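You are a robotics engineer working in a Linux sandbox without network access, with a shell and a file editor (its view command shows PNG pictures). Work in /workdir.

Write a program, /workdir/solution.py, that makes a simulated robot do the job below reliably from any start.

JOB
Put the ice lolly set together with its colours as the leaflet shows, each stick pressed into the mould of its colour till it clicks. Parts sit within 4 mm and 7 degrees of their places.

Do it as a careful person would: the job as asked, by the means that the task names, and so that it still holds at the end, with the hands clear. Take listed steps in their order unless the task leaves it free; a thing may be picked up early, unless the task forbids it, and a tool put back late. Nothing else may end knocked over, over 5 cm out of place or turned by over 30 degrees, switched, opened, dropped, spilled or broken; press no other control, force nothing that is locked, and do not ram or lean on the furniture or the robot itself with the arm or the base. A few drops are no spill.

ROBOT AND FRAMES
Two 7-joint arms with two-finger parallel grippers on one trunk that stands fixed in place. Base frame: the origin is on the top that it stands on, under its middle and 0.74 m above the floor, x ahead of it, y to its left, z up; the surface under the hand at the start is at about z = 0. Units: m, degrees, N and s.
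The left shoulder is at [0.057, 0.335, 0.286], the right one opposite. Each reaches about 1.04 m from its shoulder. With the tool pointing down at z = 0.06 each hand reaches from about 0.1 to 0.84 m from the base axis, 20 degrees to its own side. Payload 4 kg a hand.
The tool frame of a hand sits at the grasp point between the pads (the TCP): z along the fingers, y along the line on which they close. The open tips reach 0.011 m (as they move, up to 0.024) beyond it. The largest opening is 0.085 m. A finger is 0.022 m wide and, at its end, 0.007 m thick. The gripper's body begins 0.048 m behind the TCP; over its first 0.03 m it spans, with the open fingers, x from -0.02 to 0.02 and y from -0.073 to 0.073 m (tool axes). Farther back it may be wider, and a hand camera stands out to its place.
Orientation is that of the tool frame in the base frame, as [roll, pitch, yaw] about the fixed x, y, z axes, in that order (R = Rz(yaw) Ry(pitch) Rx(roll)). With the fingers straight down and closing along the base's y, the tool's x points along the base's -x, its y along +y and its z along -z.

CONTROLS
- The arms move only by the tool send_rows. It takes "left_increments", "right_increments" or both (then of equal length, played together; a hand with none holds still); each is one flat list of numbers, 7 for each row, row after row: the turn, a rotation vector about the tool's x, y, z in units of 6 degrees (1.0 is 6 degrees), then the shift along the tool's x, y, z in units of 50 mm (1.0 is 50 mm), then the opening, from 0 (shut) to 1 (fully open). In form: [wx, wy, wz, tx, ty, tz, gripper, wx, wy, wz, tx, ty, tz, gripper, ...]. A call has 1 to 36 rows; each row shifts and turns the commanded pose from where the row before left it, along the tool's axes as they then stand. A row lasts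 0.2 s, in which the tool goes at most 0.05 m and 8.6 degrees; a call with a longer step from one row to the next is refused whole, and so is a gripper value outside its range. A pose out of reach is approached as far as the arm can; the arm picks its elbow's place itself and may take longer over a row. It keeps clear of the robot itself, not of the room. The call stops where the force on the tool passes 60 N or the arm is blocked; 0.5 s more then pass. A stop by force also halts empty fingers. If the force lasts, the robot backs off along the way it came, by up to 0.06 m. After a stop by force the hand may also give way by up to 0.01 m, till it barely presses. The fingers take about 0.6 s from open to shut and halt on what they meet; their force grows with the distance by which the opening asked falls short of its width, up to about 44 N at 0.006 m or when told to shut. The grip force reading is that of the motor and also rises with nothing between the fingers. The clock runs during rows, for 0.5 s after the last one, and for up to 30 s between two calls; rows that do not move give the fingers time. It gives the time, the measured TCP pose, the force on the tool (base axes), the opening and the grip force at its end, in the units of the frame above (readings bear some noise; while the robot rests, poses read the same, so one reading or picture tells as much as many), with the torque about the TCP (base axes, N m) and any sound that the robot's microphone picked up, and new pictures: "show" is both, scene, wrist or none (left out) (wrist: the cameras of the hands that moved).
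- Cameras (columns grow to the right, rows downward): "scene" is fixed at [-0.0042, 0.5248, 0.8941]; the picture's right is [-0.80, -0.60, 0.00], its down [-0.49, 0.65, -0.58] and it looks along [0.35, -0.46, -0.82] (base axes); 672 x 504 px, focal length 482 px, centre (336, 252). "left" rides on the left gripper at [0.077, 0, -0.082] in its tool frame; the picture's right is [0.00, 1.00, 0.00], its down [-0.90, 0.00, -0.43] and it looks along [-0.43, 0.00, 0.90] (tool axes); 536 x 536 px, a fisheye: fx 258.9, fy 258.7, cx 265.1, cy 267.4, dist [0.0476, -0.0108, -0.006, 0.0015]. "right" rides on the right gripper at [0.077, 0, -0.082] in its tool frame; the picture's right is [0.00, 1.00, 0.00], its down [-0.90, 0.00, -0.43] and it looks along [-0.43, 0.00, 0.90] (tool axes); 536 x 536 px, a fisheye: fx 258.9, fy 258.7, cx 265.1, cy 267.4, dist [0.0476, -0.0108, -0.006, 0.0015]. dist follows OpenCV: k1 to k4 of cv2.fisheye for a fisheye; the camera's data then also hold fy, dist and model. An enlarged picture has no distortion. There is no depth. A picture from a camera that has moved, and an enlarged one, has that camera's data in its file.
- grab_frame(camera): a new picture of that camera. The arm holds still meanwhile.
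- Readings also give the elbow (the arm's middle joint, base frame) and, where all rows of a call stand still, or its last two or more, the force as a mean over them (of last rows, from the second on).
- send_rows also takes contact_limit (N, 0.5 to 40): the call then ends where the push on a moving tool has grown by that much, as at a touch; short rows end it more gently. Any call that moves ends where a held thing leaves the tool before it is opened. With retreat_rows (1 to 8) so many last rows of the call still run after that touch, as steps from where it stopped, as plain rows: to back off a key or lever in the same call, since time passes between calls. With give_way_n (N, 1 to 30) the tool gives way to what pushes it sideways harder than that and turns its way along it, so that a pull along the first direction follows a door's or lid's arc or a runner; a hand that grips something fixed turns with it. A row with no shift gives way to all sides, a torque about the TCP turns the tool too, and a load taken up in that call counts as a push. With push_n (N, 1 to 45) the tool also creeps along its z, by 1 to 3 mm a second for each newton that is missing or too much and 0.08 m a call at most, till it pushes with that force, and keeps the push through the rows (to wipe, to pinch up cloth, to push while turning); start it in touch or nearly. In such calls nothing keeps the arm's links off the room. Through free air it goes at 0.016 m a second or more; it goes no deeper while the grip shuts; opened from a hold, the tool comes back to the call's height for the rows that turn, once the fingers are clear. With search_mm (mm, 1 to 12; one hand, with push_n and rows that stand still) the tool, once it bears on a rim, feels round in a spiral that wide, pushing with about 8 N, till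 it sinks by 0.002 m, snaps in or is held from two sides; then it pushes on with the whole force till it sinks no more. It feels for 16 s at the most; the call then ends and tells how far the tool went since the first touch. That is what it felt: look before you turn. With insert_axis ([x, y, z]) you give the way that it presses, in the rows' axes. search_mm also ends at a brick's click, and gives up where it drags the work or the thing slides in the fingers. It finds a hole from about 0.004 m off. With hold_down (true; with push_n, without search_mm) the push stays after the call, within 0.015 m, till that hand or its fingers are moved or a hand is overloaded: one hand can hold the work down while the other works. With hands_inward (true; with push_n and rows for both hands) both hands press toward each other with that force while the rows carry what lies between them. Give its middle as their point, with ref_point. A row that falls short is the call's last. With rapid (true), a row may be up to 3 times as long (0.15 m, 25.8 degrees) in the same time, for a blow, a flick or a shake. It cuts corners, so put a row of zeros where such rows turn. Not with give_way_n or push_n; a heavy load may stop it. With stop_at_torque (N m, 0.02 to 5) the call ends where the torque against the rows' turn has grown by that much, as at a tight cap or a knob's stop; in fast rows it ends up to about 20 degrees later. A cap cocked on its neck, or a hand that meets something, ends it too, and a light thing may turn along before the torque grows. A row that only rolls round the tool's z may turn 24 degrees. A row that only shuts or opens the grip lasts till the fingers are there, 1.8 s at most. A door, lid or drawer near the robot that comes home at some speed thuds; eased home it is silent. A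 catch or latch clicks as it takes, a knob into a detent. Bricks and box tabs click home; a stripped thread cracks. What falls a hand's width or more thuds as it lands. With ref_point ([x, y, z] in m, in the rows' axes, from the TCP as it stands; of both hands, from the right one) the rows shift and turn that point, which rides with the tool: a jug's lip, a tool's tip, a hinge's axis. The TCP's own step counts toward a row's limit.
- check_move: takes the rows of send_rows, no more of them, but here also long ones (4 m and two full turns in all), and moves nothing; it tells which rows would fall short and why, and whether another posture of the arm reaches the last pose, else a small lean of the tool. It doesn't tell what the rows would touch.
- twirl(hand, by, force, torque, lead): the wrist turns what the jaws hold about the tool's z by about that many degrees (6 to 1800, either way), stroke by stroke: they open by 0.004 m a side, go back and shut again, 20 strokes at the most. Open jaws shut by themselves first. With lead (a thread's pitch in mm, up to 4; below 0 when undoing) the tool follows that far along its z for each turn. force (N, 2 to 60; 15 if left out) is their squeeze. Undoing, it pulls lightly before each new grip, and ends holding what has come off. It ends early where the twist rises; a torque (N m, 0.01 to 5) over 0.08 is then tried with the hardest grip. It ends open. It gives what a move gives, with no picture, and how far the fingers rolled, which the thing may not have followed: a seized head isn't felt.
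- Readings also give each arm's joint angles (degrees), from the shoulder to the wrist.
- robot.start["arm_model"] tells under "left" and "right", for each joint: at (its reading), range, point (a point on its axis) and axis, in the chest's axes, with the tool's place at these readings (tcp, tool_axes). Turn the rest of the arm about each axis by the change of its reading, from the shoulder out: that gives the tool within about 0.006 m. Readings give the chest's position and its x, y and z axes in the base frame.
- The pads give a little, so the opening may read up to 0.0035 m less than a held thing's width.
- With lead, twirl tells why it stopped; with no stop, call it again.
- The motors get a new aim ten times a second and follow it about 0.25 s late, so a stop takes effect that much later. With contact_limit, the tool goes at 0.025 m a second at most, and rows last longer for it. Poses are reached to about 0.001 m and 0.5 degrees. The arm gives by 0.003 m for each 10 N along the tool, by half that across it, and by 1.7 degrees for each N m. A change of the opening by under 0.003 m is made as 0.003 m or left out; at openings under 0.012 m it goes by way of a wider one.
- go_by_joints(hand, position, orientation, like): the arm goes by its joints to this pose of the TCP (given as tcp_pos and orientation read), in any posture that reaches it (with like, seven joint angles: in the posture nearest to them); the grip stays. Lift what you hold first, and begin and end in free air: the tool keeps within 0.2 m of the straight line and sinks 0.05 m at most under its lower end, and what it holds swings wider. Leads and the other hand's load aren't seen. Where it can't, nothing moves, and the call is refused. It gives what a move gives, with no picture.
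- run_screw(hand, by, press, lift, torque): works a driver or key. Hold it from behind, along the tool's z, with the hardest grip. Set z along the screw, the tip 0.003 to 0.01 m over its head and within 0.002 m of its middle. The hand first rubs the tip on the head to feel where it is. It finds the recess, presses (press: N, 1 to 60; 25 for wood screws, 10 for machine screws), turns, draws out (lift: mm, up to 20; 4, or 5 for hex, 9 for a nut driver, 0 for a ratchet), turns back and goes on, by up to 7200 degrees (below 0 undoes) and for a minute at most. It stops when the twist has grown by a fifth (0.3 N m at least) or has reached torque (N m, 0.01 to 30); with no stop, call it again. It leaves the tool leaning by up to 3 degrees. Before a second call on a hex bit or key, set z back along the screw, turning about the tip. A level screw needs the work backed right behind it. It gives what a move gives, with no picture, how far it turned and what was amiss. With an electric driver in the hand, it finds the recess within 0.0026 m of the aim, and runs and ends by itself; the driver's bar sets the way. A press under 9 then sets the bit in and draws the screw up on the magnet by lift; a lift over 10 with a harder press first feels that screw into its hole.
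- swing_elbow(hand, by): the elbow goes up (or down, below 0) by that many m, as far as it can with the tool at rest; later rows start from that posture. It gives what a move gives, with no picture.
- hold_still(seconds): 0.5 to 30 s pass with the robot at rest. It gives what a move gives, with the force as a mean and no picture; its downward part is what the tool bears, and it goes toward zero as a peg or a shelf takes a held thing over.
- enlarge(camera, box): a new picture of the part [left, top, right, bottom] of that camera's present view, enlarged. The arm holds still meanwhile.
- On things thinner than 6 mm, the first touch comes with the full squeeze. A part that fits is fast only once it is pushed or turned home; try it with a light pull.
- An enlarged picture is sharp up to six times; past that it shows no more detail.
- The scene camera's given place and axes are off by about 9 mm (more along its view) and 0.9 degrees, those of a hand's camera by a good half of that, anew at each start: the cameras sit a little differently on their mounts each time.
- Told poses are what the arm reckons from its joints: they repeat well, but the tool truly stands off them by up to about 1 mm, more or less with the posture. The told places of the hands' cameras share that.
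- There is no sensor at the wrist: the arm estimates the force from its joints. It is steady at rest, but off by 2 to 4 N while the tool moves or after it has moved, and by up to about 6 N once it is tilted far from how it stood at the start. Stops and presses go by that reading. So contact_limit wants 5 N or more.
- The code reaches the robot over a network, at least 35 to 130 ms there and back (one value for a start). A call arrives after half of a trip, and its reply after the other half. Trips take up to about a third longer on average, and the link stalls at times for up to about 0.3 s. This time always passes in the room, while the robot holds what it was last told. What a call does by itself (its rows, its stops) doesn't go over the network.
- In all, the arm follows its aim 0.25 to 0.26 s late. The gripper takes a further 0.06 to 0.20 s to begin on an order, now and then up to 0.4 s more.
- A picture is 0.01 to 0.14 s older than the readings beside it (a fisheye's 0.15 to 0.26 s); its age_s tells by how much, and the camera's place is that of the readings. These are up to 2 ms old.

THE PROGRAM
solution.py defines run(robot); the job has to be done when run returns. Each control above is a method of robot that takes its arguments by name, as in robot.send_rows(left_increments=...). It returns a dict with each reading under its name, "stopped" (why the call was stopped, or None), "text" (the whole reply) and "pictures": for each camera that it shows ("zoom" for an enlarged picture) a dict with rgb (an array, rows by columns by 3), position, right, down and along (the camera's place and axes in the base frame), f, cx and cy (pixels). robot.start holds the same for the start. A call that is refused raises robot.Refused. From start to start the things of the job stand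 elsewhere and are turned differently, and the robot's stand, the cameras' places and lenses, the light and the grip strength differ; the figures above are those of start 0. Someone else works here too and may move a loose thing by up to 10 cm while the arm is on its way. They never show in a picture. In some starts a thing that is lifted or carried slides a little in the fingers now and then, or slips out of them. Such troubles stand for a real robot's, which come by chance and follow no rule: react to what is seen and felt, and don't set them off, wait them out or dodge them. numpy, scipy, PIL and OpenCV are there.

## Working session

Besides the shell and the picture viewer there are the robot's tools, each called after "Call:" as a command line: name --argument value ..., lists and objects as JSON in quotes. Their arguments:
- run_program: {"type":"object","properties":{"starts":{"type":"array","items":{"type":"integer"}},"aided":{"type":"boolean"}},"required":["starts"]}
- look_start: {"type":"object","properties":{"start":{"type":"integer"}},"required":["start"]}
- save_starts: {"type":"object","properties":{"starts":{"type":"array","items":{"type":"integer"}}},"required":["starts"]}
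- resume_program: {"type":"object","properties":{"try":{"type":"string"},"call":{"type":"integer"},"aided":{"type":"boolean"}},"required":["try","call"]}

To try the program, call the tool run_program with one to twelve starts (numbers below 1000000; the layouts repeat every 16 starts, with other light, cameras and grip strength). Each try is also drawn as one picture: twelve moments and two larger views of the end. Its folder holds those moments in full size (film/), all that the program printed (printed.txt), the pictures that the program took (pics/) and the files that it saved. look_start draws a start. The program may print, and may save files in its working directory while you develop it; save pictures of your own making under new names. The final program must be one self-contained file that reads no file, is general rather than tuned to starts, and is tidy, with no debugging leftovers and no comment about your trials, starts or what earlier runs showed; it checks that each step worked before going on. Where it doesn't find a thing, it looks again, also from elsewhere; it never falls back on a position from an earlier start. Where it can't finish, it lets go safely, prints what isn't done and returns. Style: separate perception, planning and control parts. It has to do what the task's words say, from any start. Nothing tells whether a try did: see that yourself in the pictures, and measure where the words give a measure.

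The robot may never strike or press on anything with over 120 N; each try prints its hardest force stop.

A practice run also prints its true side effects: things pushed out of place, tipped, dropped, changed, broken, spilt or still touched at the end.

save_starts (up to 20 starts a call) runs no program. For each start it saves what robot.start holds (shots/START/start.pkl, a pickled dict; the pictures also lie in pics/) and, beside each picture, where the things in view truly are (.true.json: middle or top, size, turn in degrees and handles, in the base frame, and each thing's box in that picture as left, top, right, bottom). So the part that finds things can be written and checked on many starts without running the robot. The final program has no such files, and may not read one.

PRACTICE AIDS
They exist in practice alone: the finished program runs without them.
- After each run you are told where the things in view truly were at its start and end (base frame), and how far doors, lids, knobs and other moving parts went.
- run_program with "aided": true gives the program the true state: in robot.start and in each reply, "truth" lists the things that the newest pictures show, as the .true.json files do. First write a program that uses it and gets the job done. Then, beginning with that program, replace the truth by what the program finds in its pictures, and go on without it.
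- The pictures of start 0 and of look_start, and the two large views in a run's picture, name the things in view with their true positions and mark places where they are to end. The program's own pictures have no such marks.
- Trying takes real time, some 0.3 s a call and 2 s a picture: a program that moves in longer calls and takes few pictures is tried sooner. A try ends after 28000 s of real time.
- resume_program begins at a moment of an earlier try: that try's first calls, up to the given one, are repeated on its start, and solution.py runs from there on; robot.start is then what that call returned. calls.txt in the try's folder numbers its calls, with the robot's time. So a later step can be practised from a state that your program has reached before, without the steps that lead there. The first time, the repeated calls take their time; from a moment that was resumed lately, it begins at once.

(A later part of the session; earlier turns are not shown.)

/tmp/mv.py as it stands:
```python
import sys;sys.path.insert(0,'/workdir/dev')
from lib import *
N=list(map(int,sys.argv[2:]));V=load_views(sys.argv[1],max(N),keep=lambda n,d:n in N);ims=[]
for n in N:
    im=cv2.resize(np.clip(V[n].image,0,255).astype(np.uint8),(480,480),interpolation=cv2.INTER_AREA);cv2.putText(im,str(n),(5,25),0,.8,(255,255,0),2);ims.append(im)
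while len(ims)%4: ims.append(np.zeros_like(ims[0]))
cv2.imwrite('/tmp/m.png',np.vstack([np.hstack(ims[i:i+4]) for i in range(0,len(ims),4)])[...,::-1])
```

```bash
cd /workdir; sed -n 44,110p runs/026_start65/log.txt | cut -c1-175
```

```text
  167    refit base v28 q0.87 f0.75 n282 (360.5 242.2 -0.2|-0.0 -0.0 175.5) shift [ 1.7  0.8 -0.2  0.   0.  -0.1  0.1] 
  171    #78 send r {'contact_limit': 14.0} [247.9 248.5 105.8] F [-0.7  0.9  0.9] w0.0 row 14 : the held thing left the tool
  174 PRINT Looking everything over: the first end slipped out of the right hand.
  174  look_at [360.5 242.2   5. ]
  179    DOUBT first end v29 q0.07 f0.21 n95 (252.4 246.0 59.9|-0.4 0.2 175.4) shift [ 3.3 -5.3  0.   0.  -0.  -0.5  0. ] 
  179   ABSENT v29 ['first end']
  197    DOUBT first end v31 q0.07 f0.30 n80 (254.0 249.1 59.9|-0.4 0.2 175.3) shift [ 4.9 -2.2  0.   0.  -0.  -0.6  0.1] 
  197   ABSENT v31 ['first end']
  197    refit base v31 q0.79 f0.68 n819 (360.4 242.9 0.6|-0.0 -0.1 175.5) shift [-0.1  0.7  0.6  0.   0.1 -0.  -0.1] 
  197    seated second end v31 q0.77 f0.85 n126 (471.1 233.7 5.5|-0.1 0.3 175.0) shift [-1.1 -0.4  0.5  0.1 -0.3 -0.4 -0.2] 
  197    seated second end v31 q0.77 f0.88 n126 (471.1 233.7 5.8|-0.0 0.5 175.0) shift [-1.2 -0.4  0.8 -0.  -0.5 -0.4 -0.2] 
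  197 LOCATE first end
  197  look_at [240. 260.   0.]
  206    best first end v33 q0.59 f0.48 n200 (237.8 252.7 24.9|-2.4 36.1 -5.2) shift [-1.9  0.6 -8.7 -2.2 -3.7  0.5  0.3] 2.6s
  206 PLAN #91 first end ('3.2', 'right p0 lean38 pen0', None, 'right p0 lean15 pen0') 0.1s
  213    DOUBT first end v34 q0.34 f0.35 n101 (233.6 249.6 24.9|-2.4 36.1 -4.2) shift [-4.2 -2.7  0.   0.  -0.   1.1 -0. ] 
  213    refit first end v35 q0.37 f0.35 n184 (233.5 249.4 24.1|-2.2 36.2 -4.2) shift [-4.3 -3.1 -0.8  0.2  0.1  0.8 -0. ] 
  216    DOUBT first end v36 q0.31 f0.30 n121 (233.5 249.5 24.1|-2.2 36.2 -4.1) shift [-0.   0.1  0.  -0.  -0.   0.2  0.1] 
  216    refit first end v37 q0.33 f0.23 n353 (220.9 252.8 16.8|0.5 37.8 -4.6) shift [-12.    1.8  -7.8   2.3   1.4  -2.   -0. ] 
  216 PRINT Trying again: the first end does not lie as it seemed.
  216 LOCATE first end
  216  look_at [260. 240.   0.]
  223    best first end v39 q0.60 f0.42 n189 (248.3 246.4 15.7|-0.0 0.0 175.3) shift [ 5.   5.1 -0.3 -0.  -0.   3.   0.1] 2.9s
  223  look_at [248.3 246.4  45.7]
  230    best first end v41 q0.66 f0.63 n253 (443.1 251.7 70.6|-175.0 22.5 174.4) shift [-4.1 -2.6 -8.6 -2.7 17.8 -3.7  0.4] 4.3s
  230 PLAN #108 first end None 0.1s
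  230 PLAN #108 first end None 0.8s
  230 PLAN #108 first end None 0.3s
  230 PLAN #108 first end None 0.6s
  230 DRAG first end None
  230  look_at [360.4 242.9   5. ]
  254    DOUBT first end v43 q0.11 f0.15 n50 (447.0 251.4 70.6|-175.0 22.5 -177.2) shift [ 4.3  1.3  0.  -0.  -0.   8.4  0. ] 
  254   ABSENT v43 ['first end']
  266    DOUBT first end v44 q0.25 f0.32 n66 (448.3 257.4 70.7|-175.0 22.5 172.3) shift [ 5.1  5.3  0.   0.   0.  -2.1  0.4] 
  266    refit base v44 q0.71 f0.69 n825 (360.0 242.6 0.8|-0.0 -0.2 175.5) shift [-0.4 -0.3  0.8  0.   0.1  0.  -0.2] 
  266    seated second end v44 q0.75 f0.82 n125 (470.7 233.6 5.6|-0.3 0.3 175.5) shift [-1.1 -0.4  0.6  0.3 -0.3 -0.  -0.2] 
  266    seated second end v44 q0.76 f0.79 n127 (470.8 233.4 6.3|-0.4 0.7 175.5) shift [-1.2 -0.6  1.3  0.3 -0.7 -0.  -0.2] 
  266 LOCATE first end
  266  look_at [460. 240.   0.]
  274    best first end v46 q0.57 f0.57 n158 (276.8 254.5 69.2|168.1 45.7 -9.2) shift [-3.5 -0.5 -1.8 -0.7  3.3 -0.7 -0.1] 1.7s
  274 PLAN #118 first end ('9.7', 'left p2 lean48 pen2', 'right p1 lean68 pen2', 'right p1 lean15 pen2') 0.3s
  289    DOUBT first end v47 q0.27 f0.37 n83 (272.6 252.7 69.2|168.1 45.7 -6.8) shift [-4.1 -2.7  0.   0.  -0.   2.4  0. ] 
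  289    refit first end v48 q0.23 f0.33 n161 (276.7 257.6 70.3|165.2 44.4 -9.9) shift [ 0.3  1.8  0.9 -2.2 -0.9  1.4  0. ] 
  289 PRINT Trying again: the first end does not lie as it seemed.
  289 LOCATE first end
  289  look_at [260. 260.   0.]
  296    best first end v50 q0.60 f0.57 n202 (237.0 251.0 23.1|4.1 35.2 -2.6) shift [ -2.2   2.7 -10.3   2.9  -5.    0.8  -0. ] 2.5s
  296 PLAN #129 first end ('3.0', 'right p0 lean35 pen0', None, 'right p0 lean0 pen0') 0.1s
  312    DOUBT first end v51 q0.30 f0.29 n100 (232.7 249.9 23.1|4.1 35.2 -3.7) shift [-4.4 -1.5  0.  -0.   0.  -1.1  0.1] 
  312    refit first end v52 q0.28 f0.16 n195 (232.8 249.9 24.0|1.0 36.1 -4.2) shift [-3.7  0.   0.7 -2.4  1.   0.3  0. ] 
  312 PRINT Trying again: the first end does not lie as it seemed.
  312 LOCATE first end
  312  look_at [260. 240.   0.]
  320    best first end v54 q0.57 f0.43 n189 (248.5 245.3 15.8|0.0 0.0 175.2) shift [ 2.3  1.2 -0.2 -0.  -0.  -2.2  0.2] 2.9s
  320  look_at [248.4 245.3  45.8]
  327    best first end v56 q0.57 f0.56 n405 (267.4 248.5 56.6|177.7 42.3 -5.5) shift [ 2.5  2.3 -3.3 -1.5  2.4  0.5  0. ] 4.2s
  327 PLAN #144 first end None 0.1s
  327 PLAN #144 first end None 0.7s
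  327 PLAN #144 first end None 0.3s
  327 PLAN #144 first end None 0.6s
  327 DRAG first end ('right', array([-46. , -38.6,   0. ]))
  346    #147 send r {'contact_limit': 6.0} [244.8 249.5  75. ] F [-0.6  0.5  1.8] w0.0 row 26 : 
  351    #149 send r {'push_n': 5.0} [198.9 211.   62.9] F [0.  0.8 0.8] w0.0 
  353  look_at [360.  242.6   5. ]
  362    DOUBT first end v58 q0.10 f0.50 n67 (271.0 247.1 56.6|177.7 42.3 0.7) shift [ 3.7 -3.6  0.   0.  -0.   6.2  0. ] 
  362   ABSENT v58 ['first end']
  375    DOUBT first end v59 q0.40 f0.32 n91 (267.0 249.6 56.6|177.7 42.3 -5.9) shift [-0.3  1.2  0.   0.   0.  -0.4  0.2] 
```

```bash
cd /workdir; sed -n 234,296p runs/026_start65/log.txt | cut -c1-175; echo; sed -n 186,222p runs/026_start60/log.txt | cut -c1-175
```

```text
  702    seated purple mould v138 q0.78 f0.88 n283 (300.1 281.6 5.6|-0.8 1.5 175.9) shift [ 0.9 -0.1  0.6  0.6 -1.6  0.1 -1.1] 
  702    seated purple mould v138 q0.76 f0.94 n284 (300.9 279.4 6.1|0.7 2.0 175.8) shift [ 1.2 -0.6  1.  -0.9 -2.  -0.  -1.2] 
  702 PLAN #430 orange stick ('4.4', 'left p2 lean1 pen0', 'right p0 lean68 pen0', 'right p0 lean0 pen0') 0.6s
  707    refit orange stick v140 q0.77 f0.69 n180 (275.5 -197.3 15.0|106.1 -0.0 -175.6) shift [-1.3 -0.6 -0.6 -0.1 -0.  -0.  -0.5] 
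  710    refit orange stick v142 q0.64 f0.59 n359 (275.3 -197.3 14.7|106.1 0.0 -176.1) shift [-0.1 -0.  -0.8 -0.1 -0.  -0.5 -0.8] 
  716    #443 send l {'contact_limit': 6.0} [ 277.7 -231.    40.6] F [-1.1 -1.2  0.2] w34.0 
  720 PLAN #445 orange stick ('4.2', None, 'right p0 lean67 pen0', 'right p0 lean0 pen0') 0.2s
  732    held orange stick v144 q0.40 f0.74 n34 (501.9 147.2 161.2|-1.6 3.2 -3.3) shift [ 1.5 -0.1  1.   4.6  1.1  0.5  0. ] 1.0s
  732    held orange stick v146 q0.11 f0.50 n126 (506.0 114.5 130.6|68.3 7.1 0.8) shift [-1.   4.4  1.   2.8 -0.4 -1.   0. ] 1.1s
  732 PRINT Trying again: it is unclear how the orange stick sits in the left hand.
  732 PLAN #453 orange stick ('7.0', None, 'right p1 lean33 pen2', 'right p1 lean30 pen2') 0.2s
  747    held orange stick v148 q0.31 f1.00 n25 (498.1 141.0 127.7|-39.9 -3.2 -4.2) shift [ 0.9 -0.8  0.9 -3.3  2.1  0.2 -0. ] 0.9s
  747 PRINT Trying again: it is unclear how the orange stick sits in the left hand.
  747 PLAN #460 orange stick ('6.9', None, 'right p1 lean33 pen2', 'right p1 lean30 pen2') 0.2s
  760    held orange stick v150 q0.31 f1.00 n25 (498.1 141.1 127.7|-40.0 -3.4 -4.3) shift [ 0.9 -0.8  0.9 -3.4  2.   0.4 -0. ] 0.8s
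  760 PRINT Trying again: it is unclear how the orange stick sits in the left hand.
  777    #472 send l {'contact_limit': 6.0} [ 222.8 -229.5   87.2] F [-2.5 -1.5  0.2] w10.8 row 10 : 
  780 LOCATE orange stick
  780  look_at [ 220. -180.    0.]
  790    best orange stick v152 q0.82 f0.85 n189 (221.3 -221.2 15.1|106.0 -0.0 -0.1) shift [ 1.2 -0.5 -0.4 -0.  -0.   1.2 -0.2] 1.7s
  790 PLAN #480 orange stick ('4.3', 'left p2 lean1 pen0', 'right p0 lean68 pen0', 'right p0 lean0 pen0') 0.5s
  796    refit orange stick v154 q0.84 f0.79 n235 (221.0 -220.5 15.2|106.0 -0.0 0.1) shift [-0.3  0.6 -0.3 -0.  -0.   0.2 -0.3] 
  798    refit orange stick v156 q0.84 f0.76 n505 (221.0 -220.3 14.8|106.0 0.0 0.1) shift [-0.   0.2 -0.7 -0.   0.  -0.  -0.2] 
  802    #490 send l {'contact_limit': 6.0} [ 221.6 -186.6   40.2] F [ 0.5 -1.6 -0.5] w32.4 
  806 PLAN #492 orange stick ('4.2', None, 'right p0 lean67 pen0', 'right p0 lean0 pen0') 0.2s
  816    held orange stick v158 q0.85 f0.88 n258 (261.0 -246.1 121.8|66.7 0.3 24.7) shift [-2.1  2.   2.4  2.5  0.9 -0.2 -0.1] 0.6s
  816    held orange stick v160 q0.84 f0.95 n138 (259.1 -240.4 120.7|66.0 -1.1 23.9) shift [-5.8 -1.1 -2.3  0.6  0.8  1.4 -0.2] 
  820    held orange stick v162 q0.84 f0.79 n307 (260.7 -241.2 121.4|66.1 -1.1 24.2) shift [ 1.6 -0.9  0.2  0.2 -0.1 -0.2 -0.4] 0.8s
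  824    #505 send r {'contact_limit': 6.0} [ 272.  -268.3  134.1] F [-1.1 -0.7 -0.1] w34.0 
  828    held orange stick v164 q0.80 f0.92 n106 (261.3 -243.2 120.6|66.5 -0.7 24.8) shift [ 0.1  1.8 -1.6  0.4 -0.8  0.1  0.1] 
  828 PLAN #510 orange stick ('1.5', None, None, 'right p0 lean1 pen0') 0.1s
  843    held orange stick v166 q0.83 f1.00 n97 (359.2 209.2 200.3|-0.4 1.0 175.6) shift [-0.8 -1.4  4.9 -0.2 -1.   0.1 -0. ] 
  843    seated orange mould v166 q0.74 f0.90 n128 (360.2 211.4 4.8|0.3 -0.1 175.7) shift [ 1.7  1.4 -0.2 -0.3  0.1 -0.1  0.1] 
  848    held orange stick v168 q0.82 f0.97 n99 (359.8 211.9 154.8|-0.6 0.2 176.1) shift [ 0.2 -0.4  0.4 -0.2  0.  -0.1  0.1] 
  848    seated orange mould v168 q0.59 f0.77 n107 (361.7 210.2 4.6|0.9 0.1 174.4) shift [ 3.2  0.8 -0.4 -0.9  0.  -1.3  0. ] 
  848    refit rack v168 q0.67 f0.59 n222 (362.8 244.1 50.7|-0.0 -0.0 174.8) shift [ 1.8  0.9  0.   0.   0.  -0.9  0.2] 
  848    seated orange mould v168 q0.65 f0.78 n104 (361.2 211.4 4.7|0.1 -0.3 173.6) shift [ 1.6  0.2 -0.3 -0.   0.3 -1.2  0.1] 
  851   insert (361.3 211.3 149.5|-0.2 -0.3 174.5) goal (361.5 211.4 85.0|0.0 0.0 174.8)
  858    #529 send r {'contact_limit': 6.0} [361.6 211.6 119. ] F [-0.2  0.4  3.3] w12.0 
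  861    #530 send r {'contact_limit': 25} [361.5 212.1 118. ] F [-1.4 -0.1  2.2] w12.0 row 11 :  heard: snap
  861   inserted True [-0.3  0.2 -2.6]
  863    refit rack v170 q0.58 f0.58 n358 (361.8 240.4 50.3|-0.0 -0.0 175.8) shift [-0.9 -3.7 -0.4  0.   0.   0.9  0.2] 
  863    seated orange stick v170 q0.44 f0.29 n141 (359.5 203.5 86.9|0.2 0.1 176.3) shift [ 0.1 -3.9  1.9 -0.2 -0.   0.5  0.3] 
  863    seated orange stick v170 q0.52 f0.43 n140 (359.5 203.4 88.9|5.0 5.2 176.4) shift [-0.9 -3.   3.8 -5.4 -4.8  0.4  0.1] 
  863 PRINT Trying again: the orange stick does not sit in its place.
  863 LOCATE orange stick
  863  look_at [360. 200.   0.]
  870    seated orange stick v172 q0.80 f0.90 n147 (359.7 210.6 84.3|0.2 -0.2 174.8) shift [ 0.3  3.1 -0.7 -0.2  0.3 -1.  -0.3] 
  870    seated orange stick v172 q0.76 f0.82 n147 (359.8 210.6 83.3|1.1 -0.8 175.0) shift [ 0.6  3.3 -1.7 -1.1  0.9 -0.8 -0.2] 
  870 PLAN #539 red stick ('4.3', 'right p2 lean1 pen0', 'left p0 lean68 pen0', 'left p0 lean0 pen0') 0.7s
  875    refit red stick v174 q0.90 f0.97 n193 (337.6 95.3 11.1|105.6 0.1 61.4) shift [ 3.7 -0.  -3.9 -0.3 -0.3  0.2  0.1] 
  880    refit red stick v176 q0.90 f0.92 n361 (337.3 95.4 11.9|105.9 -0.1 61.4) shift [-0.3  0.  -3.2  0.3  0.2 -0.1 -0.2] 
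  883    #551 send r {'contact_limit': 6.0} [306.7 112.2  40.2] F [-1.4 -1.3  1.2] w32.9 
  886 PLAN #553 red stick ('4.0', None, 'left p0 lean67 pen0', 'left p0 lean0 pen0') 0.3s
  901    held red stick v178 q0.69 f0.94 n47 (500.7 129.0 114.7|76.0 -0.6 179.9) shift [-1.1 -0.2 -0.6 -0.1  1.5  0.3  0. ] 
  901    held red stick v180 q0.84 f0.98 n137 (498.2 119.2 121.2|66.9 -0.2 -179.6) shift [ 8.   2.2 -0.6 -0.  -2.1 -0.6 -0.1] 
  907    held red stick v182 q0.91 f0.97 n317 (498.2 119.4 121.3|66.6 -0.0 -179.3) shift [-0.1 -0.1  0.2  0.  -0.3 -0.4 -0.2] 0.9s
  911    #568 send l {'contact_limit': 6.0} [498.1 149.3 133.4] F [-2.7 -0.8 -1.8] w33.6 
  915    held red stick v184 q0.80 f0.94 n94 (498.3 119.8 121.5|66.5 -0.3 179.8) shift [ 0.7  0.1 -0.4  0.1 -0.9  0.1 -0. ] 
  915 PLAN #573 red stick ('1.0', None, None, 'left p0 lean1 pen0') 0.1s
  928    held red stick v186 q0.79 f0.94 n94 (424.9 201.3 207.2|0.7 -3.2 176.0) shift [ 1.4  0.9  2.9 -0.6  3.9 -0.2 -0. ] 
  928    seated red mould v186 q0.68 f0.89 n125 (423.4 203.7 4.9|-0.1 -0.1 176.7) shift [-1.8  1.  -0.1  0.1  0.1  1.  -0.1] 
  931    held red stick v188 q0.82 f0.96 n103 (423.7 203.1 155.0|0.0 1.0 176.0) shift [-0.6  0.1  0.2  0.1  1.  -0.3  0.1] 0.5s

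  631    #400 send r {'contact_limit': 25} [389.7 -88.6 113.5] F [-0.6  0.1  0.6] w12.0 row 8 :  heard: snap
  631   inserted True [ 0.6 -0.5 -3.5]
  633    refit rack v123 q0.58 f0.58 n316 (366.9 -107.8 50.7|-0.0 0.1 -51.7) shift [ 3.2  2.   0.   0.   0.  -0.2 -0.2] 
  633    seated orange stick v123 q0.84 f0.95 n140 (390.4 -89.1 82.8|-0.0 0.4 -51.4) shift [-2.4 -1.8 -2.2  0.3  0.3  0.3 -0.2] 
  633    seated orange stick v123 q0.79 f0.90 n136 (391.3 -90.0 80.2|-0.0 0.4 -52.3) shift [-1.4 -2.7 -4.8  0.3  0.3 -0.6 -0.1] 
  633 PLAN #404 red stick None 0.3s
  633 PLAN #404 red stick ('12.7', 'right p7 lean30 pen10', 'left p3 lean44 pen1', 'left p3 lean29 pen1') 7.1s
  663    refit red stick v125 q0.78 f0.66 n199 (788.5 68.0 15.2|106.0 0.0 -37.0) shift [ 0.9  0.9 -0.3  0.  -0.  -0.2 -0.5] 
  668    refit red stick v127 q0.79 f0.69 n416 (788.4 67.8 15.3|106.0 0.0 -37.0) shift [-0.1 -0.2 -0.2 -0.   0.  -0.  -0.7] 
  671    #416 send r {'contact_limit': 6.0} [803.4  44.2  33.5] F [-1.8 -1.2  0.8] w19.9 
  674 PLAN #418 red stick ('2.9', None, None, 'right p4 lean31 pen0') 7.3s
  710    held red stick v129 q0.89 f0.94 n264 (581.1 -202.9 140.6|121.0 2.8 -178.3) shift [ -0.6  -1.1  -2.2 -11.7   3.3   0.   -0.5] 0.6s
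  718    #424 send r {'contact_limit': 6.0} [ 551.6 -192.5   35.3] F [0.8 2.2 0.5] w3.9 
  721  look_at [ 366.9 -107.8    5. ]
  741    refit rack v132 q0.86 f0.94 n703 (364.1 -109.0 51.0|0.0 -0.0 -51.9) shift [-2.8 -1.2  0.3  0.  -0.  -0.2 -0.1] 
  741    seated orange stick v132 q0.83 f0.92 n168 (389.0 -88.1 86.0|0.3 0.1 -51.2) shift [-1.1  0.5  1.   0.2 -0.2  0.7 -0.5] 
  741    seated orange stick v132 q0.84 f0.92 n169 (389.0 -88.1 86.3|0.5 0.1 -51.2) shift [-1.2  0.5  1.3  0.4 -0.3  0.7 -0.5] 
  741    seated red mould v132 q0.62 f0.70 n258 (349.0 -38.1 4.9|-0.0 -1.3 -51.7) shift [-1.1 -0.2 -0.1 -1.1 -0.8  0.2 -0.7] 
  741    seated red mould v132 q0.64 f0.71 n261 (351.4 -41.0 5.4|-0.0 -4.2 -51.7) shift [-0.6 -0.8  0.2 -3.3 -2.6  0.2 -0.8] 
  741    seated yellow mould v132 q0.45 f0.48 n257 (430.1 -139.9 4.3|0.0 -0.1 -51.1) shift [-0.7  0.8 -0.7 -0.  -0.1  0.8 -0.2] 
  741    seated yellow mould v132 q0.53 f0.63 n254 (425.8 -135.4 5.7|-0.4 4.8 -50.4) shift [-1.5  1.5  0.5  3.5  3.3  1.5  0.1] 
  741    seated green mould v132 q0.44 f0.54 n240 (300.3 -78.2 4.4|1.5 -1.0 -51.6) shift [ 1.  -0.9 -0.6  0.1 -1.8  0.3 -0.6] 
  741    seated green mould v132 q0.54 f0.74 n236 (307.0 -76.0 5.5|6.4 -3.0 -50.3) shift [ 2.5 -0.4  0.1  1.7 -6.9  1.7 -0.5] 
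  741    seated blue mould v132 q0.45 f0.56 n250 (339.1 -129.0 4.0|0.7 -0.2 -50.3) shift [ 0.2  0.2 -1.   0.3 -0.7  1.6 -0.7] 
  741    seated blue mould v132 q0.53 f0.75 n242 (347.4 -122.1 5.6|8.8 -0.3 -50.3) shift [ 2.   1.7 -0.1  5.3 -7.   1.6 -0.6] 
  741    seated purple mould v132 q0.43 f0.56 n244 (378.5 -179.5 4.4|0.8 0.5 -53.1) shift [-0.8  0.9 -0.6  0.9 -0.4 -1.3 -0.5] 
  741    seated purple mould v132 q0.51 f0.75 n236 (382.0 -170.9 6.2|6.6 4.5 -54.5) shift [ 0.2  2.6  0.6  7.6 -2.5 -2.9 -0.4] 
  741 PRINT Looking everything over: a part has come out of its place.
  741  look_at [ 364.1 -109.     5. ]
  743    DOUBT green mould v133 q0.39 f0.68 n77 (297.4 -77.3 5.0|0.0 -0.0 -53.2) shift [ 0.   0.2 -0.   0.  -0.  -1.3 -0.2] 
  743    DOUBT blue mould v133 q0.36 f0.59 n95 (337.4 -129.1 5.0|0.0 0.0 -50.3) shift [-0.8  0.3 -0.   0.  -0.   1.6  0. ] 
  746    DOUBT green mould v134 q0.39 f0.57 n77 (297.1 -77.9 4.9|0.0 -0.0 -50.8) shift [-0.4 -0.4 -0.1  0.  -0.   1.1  0.1] 
  746    DOUBT blue mould v134 q0.39 f0.58 n84 (337.5 -129.0 4.9|0.0 -0.0 -50.2) shift [-0.7  0.4 -0.1  0.  -0.   1.7  0.1] 
  746    DOUBT purple mould v134 q0.38 f0.65 n76 (377.3 -181.1 4.9|0.0 0.0 -53.1) shift [-1.6  0.2 -0.1  0.  -0.  -1.2  0.1] 
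  754    DOUBT blue mould v135 q0.30 f0.59 n83 (339.4 -131.0 5.0|0.0 0.0 -49.9) shift [ 1.2 -1.5 -0.   0.  -0.   2.   0.1] 
  754    DOUBT purple mould v135 q0.33 f0.42 n72 (379.0 -180.3 5.0|0.0 0.0 -54.9) shift [ 0.1  1.  -0.   0.   0.  -3.1 -0.5] 
  754    refit rack v135 q0.70 f0.77 n1151 (363.6 -108.5 51.0|0.0 -0.2 -51.9) shift [-0.5  0.5  0.3 -0.1 -0.1 -0.  -0. ] 
```

```bash
cd /workdir; python /tmp/mv.py 026_start65 28 33 34 36 38 143 144 146; sed -n 110,135p runs/026_start65/log.txt | cut -c1-175; sed -n 30,44p runs/026_start65/log.txt | cut -c1-175
```

```text
  375    DOUBT first end v59 q0.40 f0.32 n91 (267.0 249.6 56.6|177.7 42.3 -5.9) shift [-0.3  1.2  0.   0.   0.  -0.4  0.2] 
  375    refit base v59 q0.81 f0.74 n822 (360.1 242.6 0.8|-0.0 -0.1 175.5) shift [ 0.1 -0.   0.8  0.   0.1 -0.  -0.1] 
  375    seated second end v59 q0.79 f0.88 n125 (470.6 233.8 5.6|-0.4 0.1 175.5) shift [-1.3 -0.2  0.6  0.4 -0.2  0.  -0.1] 
  375    seated second end v59 q0.76 f0.83 n128 (470.5 233.7 5.9|-0.3 0.1 175.4) shift [-1.3 -0.3  0.9  0.3 -0.2 -0.1 -0.2] 
  375 LOCATE first end
  375  look_at [240. 240.   0.]
  381    best first end v61 q0.62 f0.52 n185 (247.6 253.1 15.8|-0.0 0.0 175.5) shift [ 0.4 -4.2 -0.2  0.  -0.  -1.9  0.1] 2.5s
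  381 PLAN #161 first end ('1.0', 'right p0 lean0 pen0', None, 'right p0 lean0 pen0') 0.1s
  390    refit first end v63 q0.81 f0.89 n172 (248.8 250.1 4.9|-1.1 -0.1 175.6) shift [  1.1  -3.5 -11.    1.1  -0.    0.2  -0.3] 
  393    refit first end v65 q0.89 f0.92 n367 (249.4 249.4 4.4|-0.7 0.7 175.8) shift [ 0.2 -0.4 -0.4 -0.5 -0.8  0.2 -0.3] 
  399    #173 send r {'contact_limit': 6.0} [248.9 248.   50.6] F [0.6 0.6 1.8] w37.5 
  402 PLAN #175 first end ('0.4', None, None, 'right p0 lean0 pen0') 0.0s
  403    held first end v67 q0.85 f0.93 n186 (248.3 250.3 124.3|1.0 -0.7 175.4) shift [ 0.1  0.4  0.2  0.8 -0.8  0.1 -0. ] 
  403    refit base v67 q0.90 f0.86 n327 (359.9 241.5 -0.4|-0.1 0.0 175.6) shift [-0.2 -1.1 -0.4  0.1 -0.   0.1 -0.4] 
  411    held first end v69 q0.83 f0.86 n182 (248.3 250.9 28.8|0.0 0.7 175.6) shift [-0.3  0.7  0.2 -0.3 -0.1 -0.  -0.2] 
  411    refit base v69 q0.80 f0.70 n249 (361.1 241.2 0.1|0.1 0.1 175.5) shift [ 1.2 -0.3  0.1 -0.1 -0.1 -0.1 -0.1] 
  414   insert (248.8 250.4 24.0|0.0 -0.3 175.6) goal (249.4 250.1 5.0|0.0 0.0 175.5)
  419    #190 send r {'contact_limit': 6.0} [248.1 249.3  50.4] F [-1.5 -0.9  1.7] w16.1 row 10 : 
  419   inserted True [-0.  -0.2 -1.1]
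  421    refit base v71 q0.92 f0.93 n438 (360.2 241.3 -0.0|-0.0 0.2 175.5) shift [-0.9  0.  -0.  -0.  -0.2  0.  -0.7] 
  421    seated first end v71 q0.86 f0.94 n181 (248.8 250.7 3.6|-0.8 -0.1 175.6) shift [ 0.3  0.2 -1.4  0.8  0.   0.1 -0.2] 
  421    seated first end v71 q0.87 f0.94 n177 (248.5 247.7 0.3|1.6 -0.0 175.6) shift [ 0.1 -1.5 -4.8 -1.6  0.1  0.1 -0.3] 
  421 PLAN #194 rack ('1.1', 'left p0 lean0 pen0', None, 'left p0 lean0 pen0') 0.0s
  438    refit rack v72 q0.90 f0.90 n482 (151.9 -62.1 0.5|0.0 0.1 96.2) shift [-1.3 -0.5  0.5 -0.1  0.   0.1 -0.5] 
  443    refit rack v73 q0.88 f0.88 n1013 (151.5 -62.2 0.3|0.0 0.1 96.2) shift [-0.4 -0.1  0.3 -0.1  0.  -0.1 -0.7] 
  448    #210 send l {'contact_limit': 6.0} [150.7 -61.5  32.3] F [-0.1 -2.2 -1.2] w34.5 
  123    held second end v20 q0.83 f0.90 n187 (470.4 232.3 29.1|1.6 -0.2 -4.2) shift [ 1.   0.2 -0.2  0.   5.5  0.  -0.3] 0.8s
  123    refit base v20 q0.88 f0.79 n311 (359.0 241.5 -0.2|-0.1 0.0 175.4) shift [ 0.2  0.2 -0.2  0.1 -0.  -0.1 -0. ] 
  128   insert (469.7 232.7 23.9|0.2 0.2 -4.6) goal (470.6 232.5 5.0|0.0 0.0 -4.6)
  134    #53 send l {'contact_limit': 6.0} [472.3 234.2  51. ] F [-1.  -1.2  0. ] w16.1 row 10 : 
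  134   inserted True [ 0.2 -0.3 -1.1]
  136    refit base v22 q0.90 f0.93 n394 (358.8 241.4 -0.6|-0.0 0.0 175.6) shift [-0.2 -0.1 -0.6  0.  -0.   0.2  0.3] 
  136    seated second end v22 q0.90 f0.99 n183 (470.9 233.1 3.5|-0.4 0.3 175.3) shift [ 0.3  0.1 -1.5  0.4 -0.3 -0.3 -0.6] 
  136    seated second end v22 q0.90 f0.99 n180 (470.6 235.0 1.3|-2.2 -0.4 175.4) shift [ 0.2  1.1 -3.7  2.2  0.2 -0.2 -0.3] 
  136 PLAN #57 first end ('2.4', 'right p0 lean15 pen0', None, 'right p0 lean15 pen0') 0.1s
  150    refit first end v24 q0.84 f0.75 n184 (315.0 372.7 -0.3|-0.0 0.0 121.5) shift [-0.1 -0.4 -0.3  0.  -0.   0.  -0. ] 
  155    refit first end v26 q0.91 f0.91 n383 (314.9 372.6 -0.5|-0.0 0.0 121.5) shift [-0.1 -0.1 -0.5  0.  -0.  -0.1  0.1] 
  160    #72 send r {'contact_limit': 6.0} [311.9 371.3  45.1] F [-1.  -0.6  0.9] w38.4 
  163 PLAN #74 first end ('1.2', None, None, 'right p0 lean15 pen0') 0.1s
  167    held first end v28 q0.81 f0.85 n170 (247.5 249.4 124.2|-0.2 -0.2 175.9) shift [-0.8  0.5  0.3  0.2  0.5 -0.3 -0.3] 0.6s
  167    refit base v28 q0.87 f0.75 n282 (360.5 242.2 -0.2|-0.0 -0.0 175.5) shift [ 1.7  0.8 -0.2  0.   0.  -0.1  0.1] 
```

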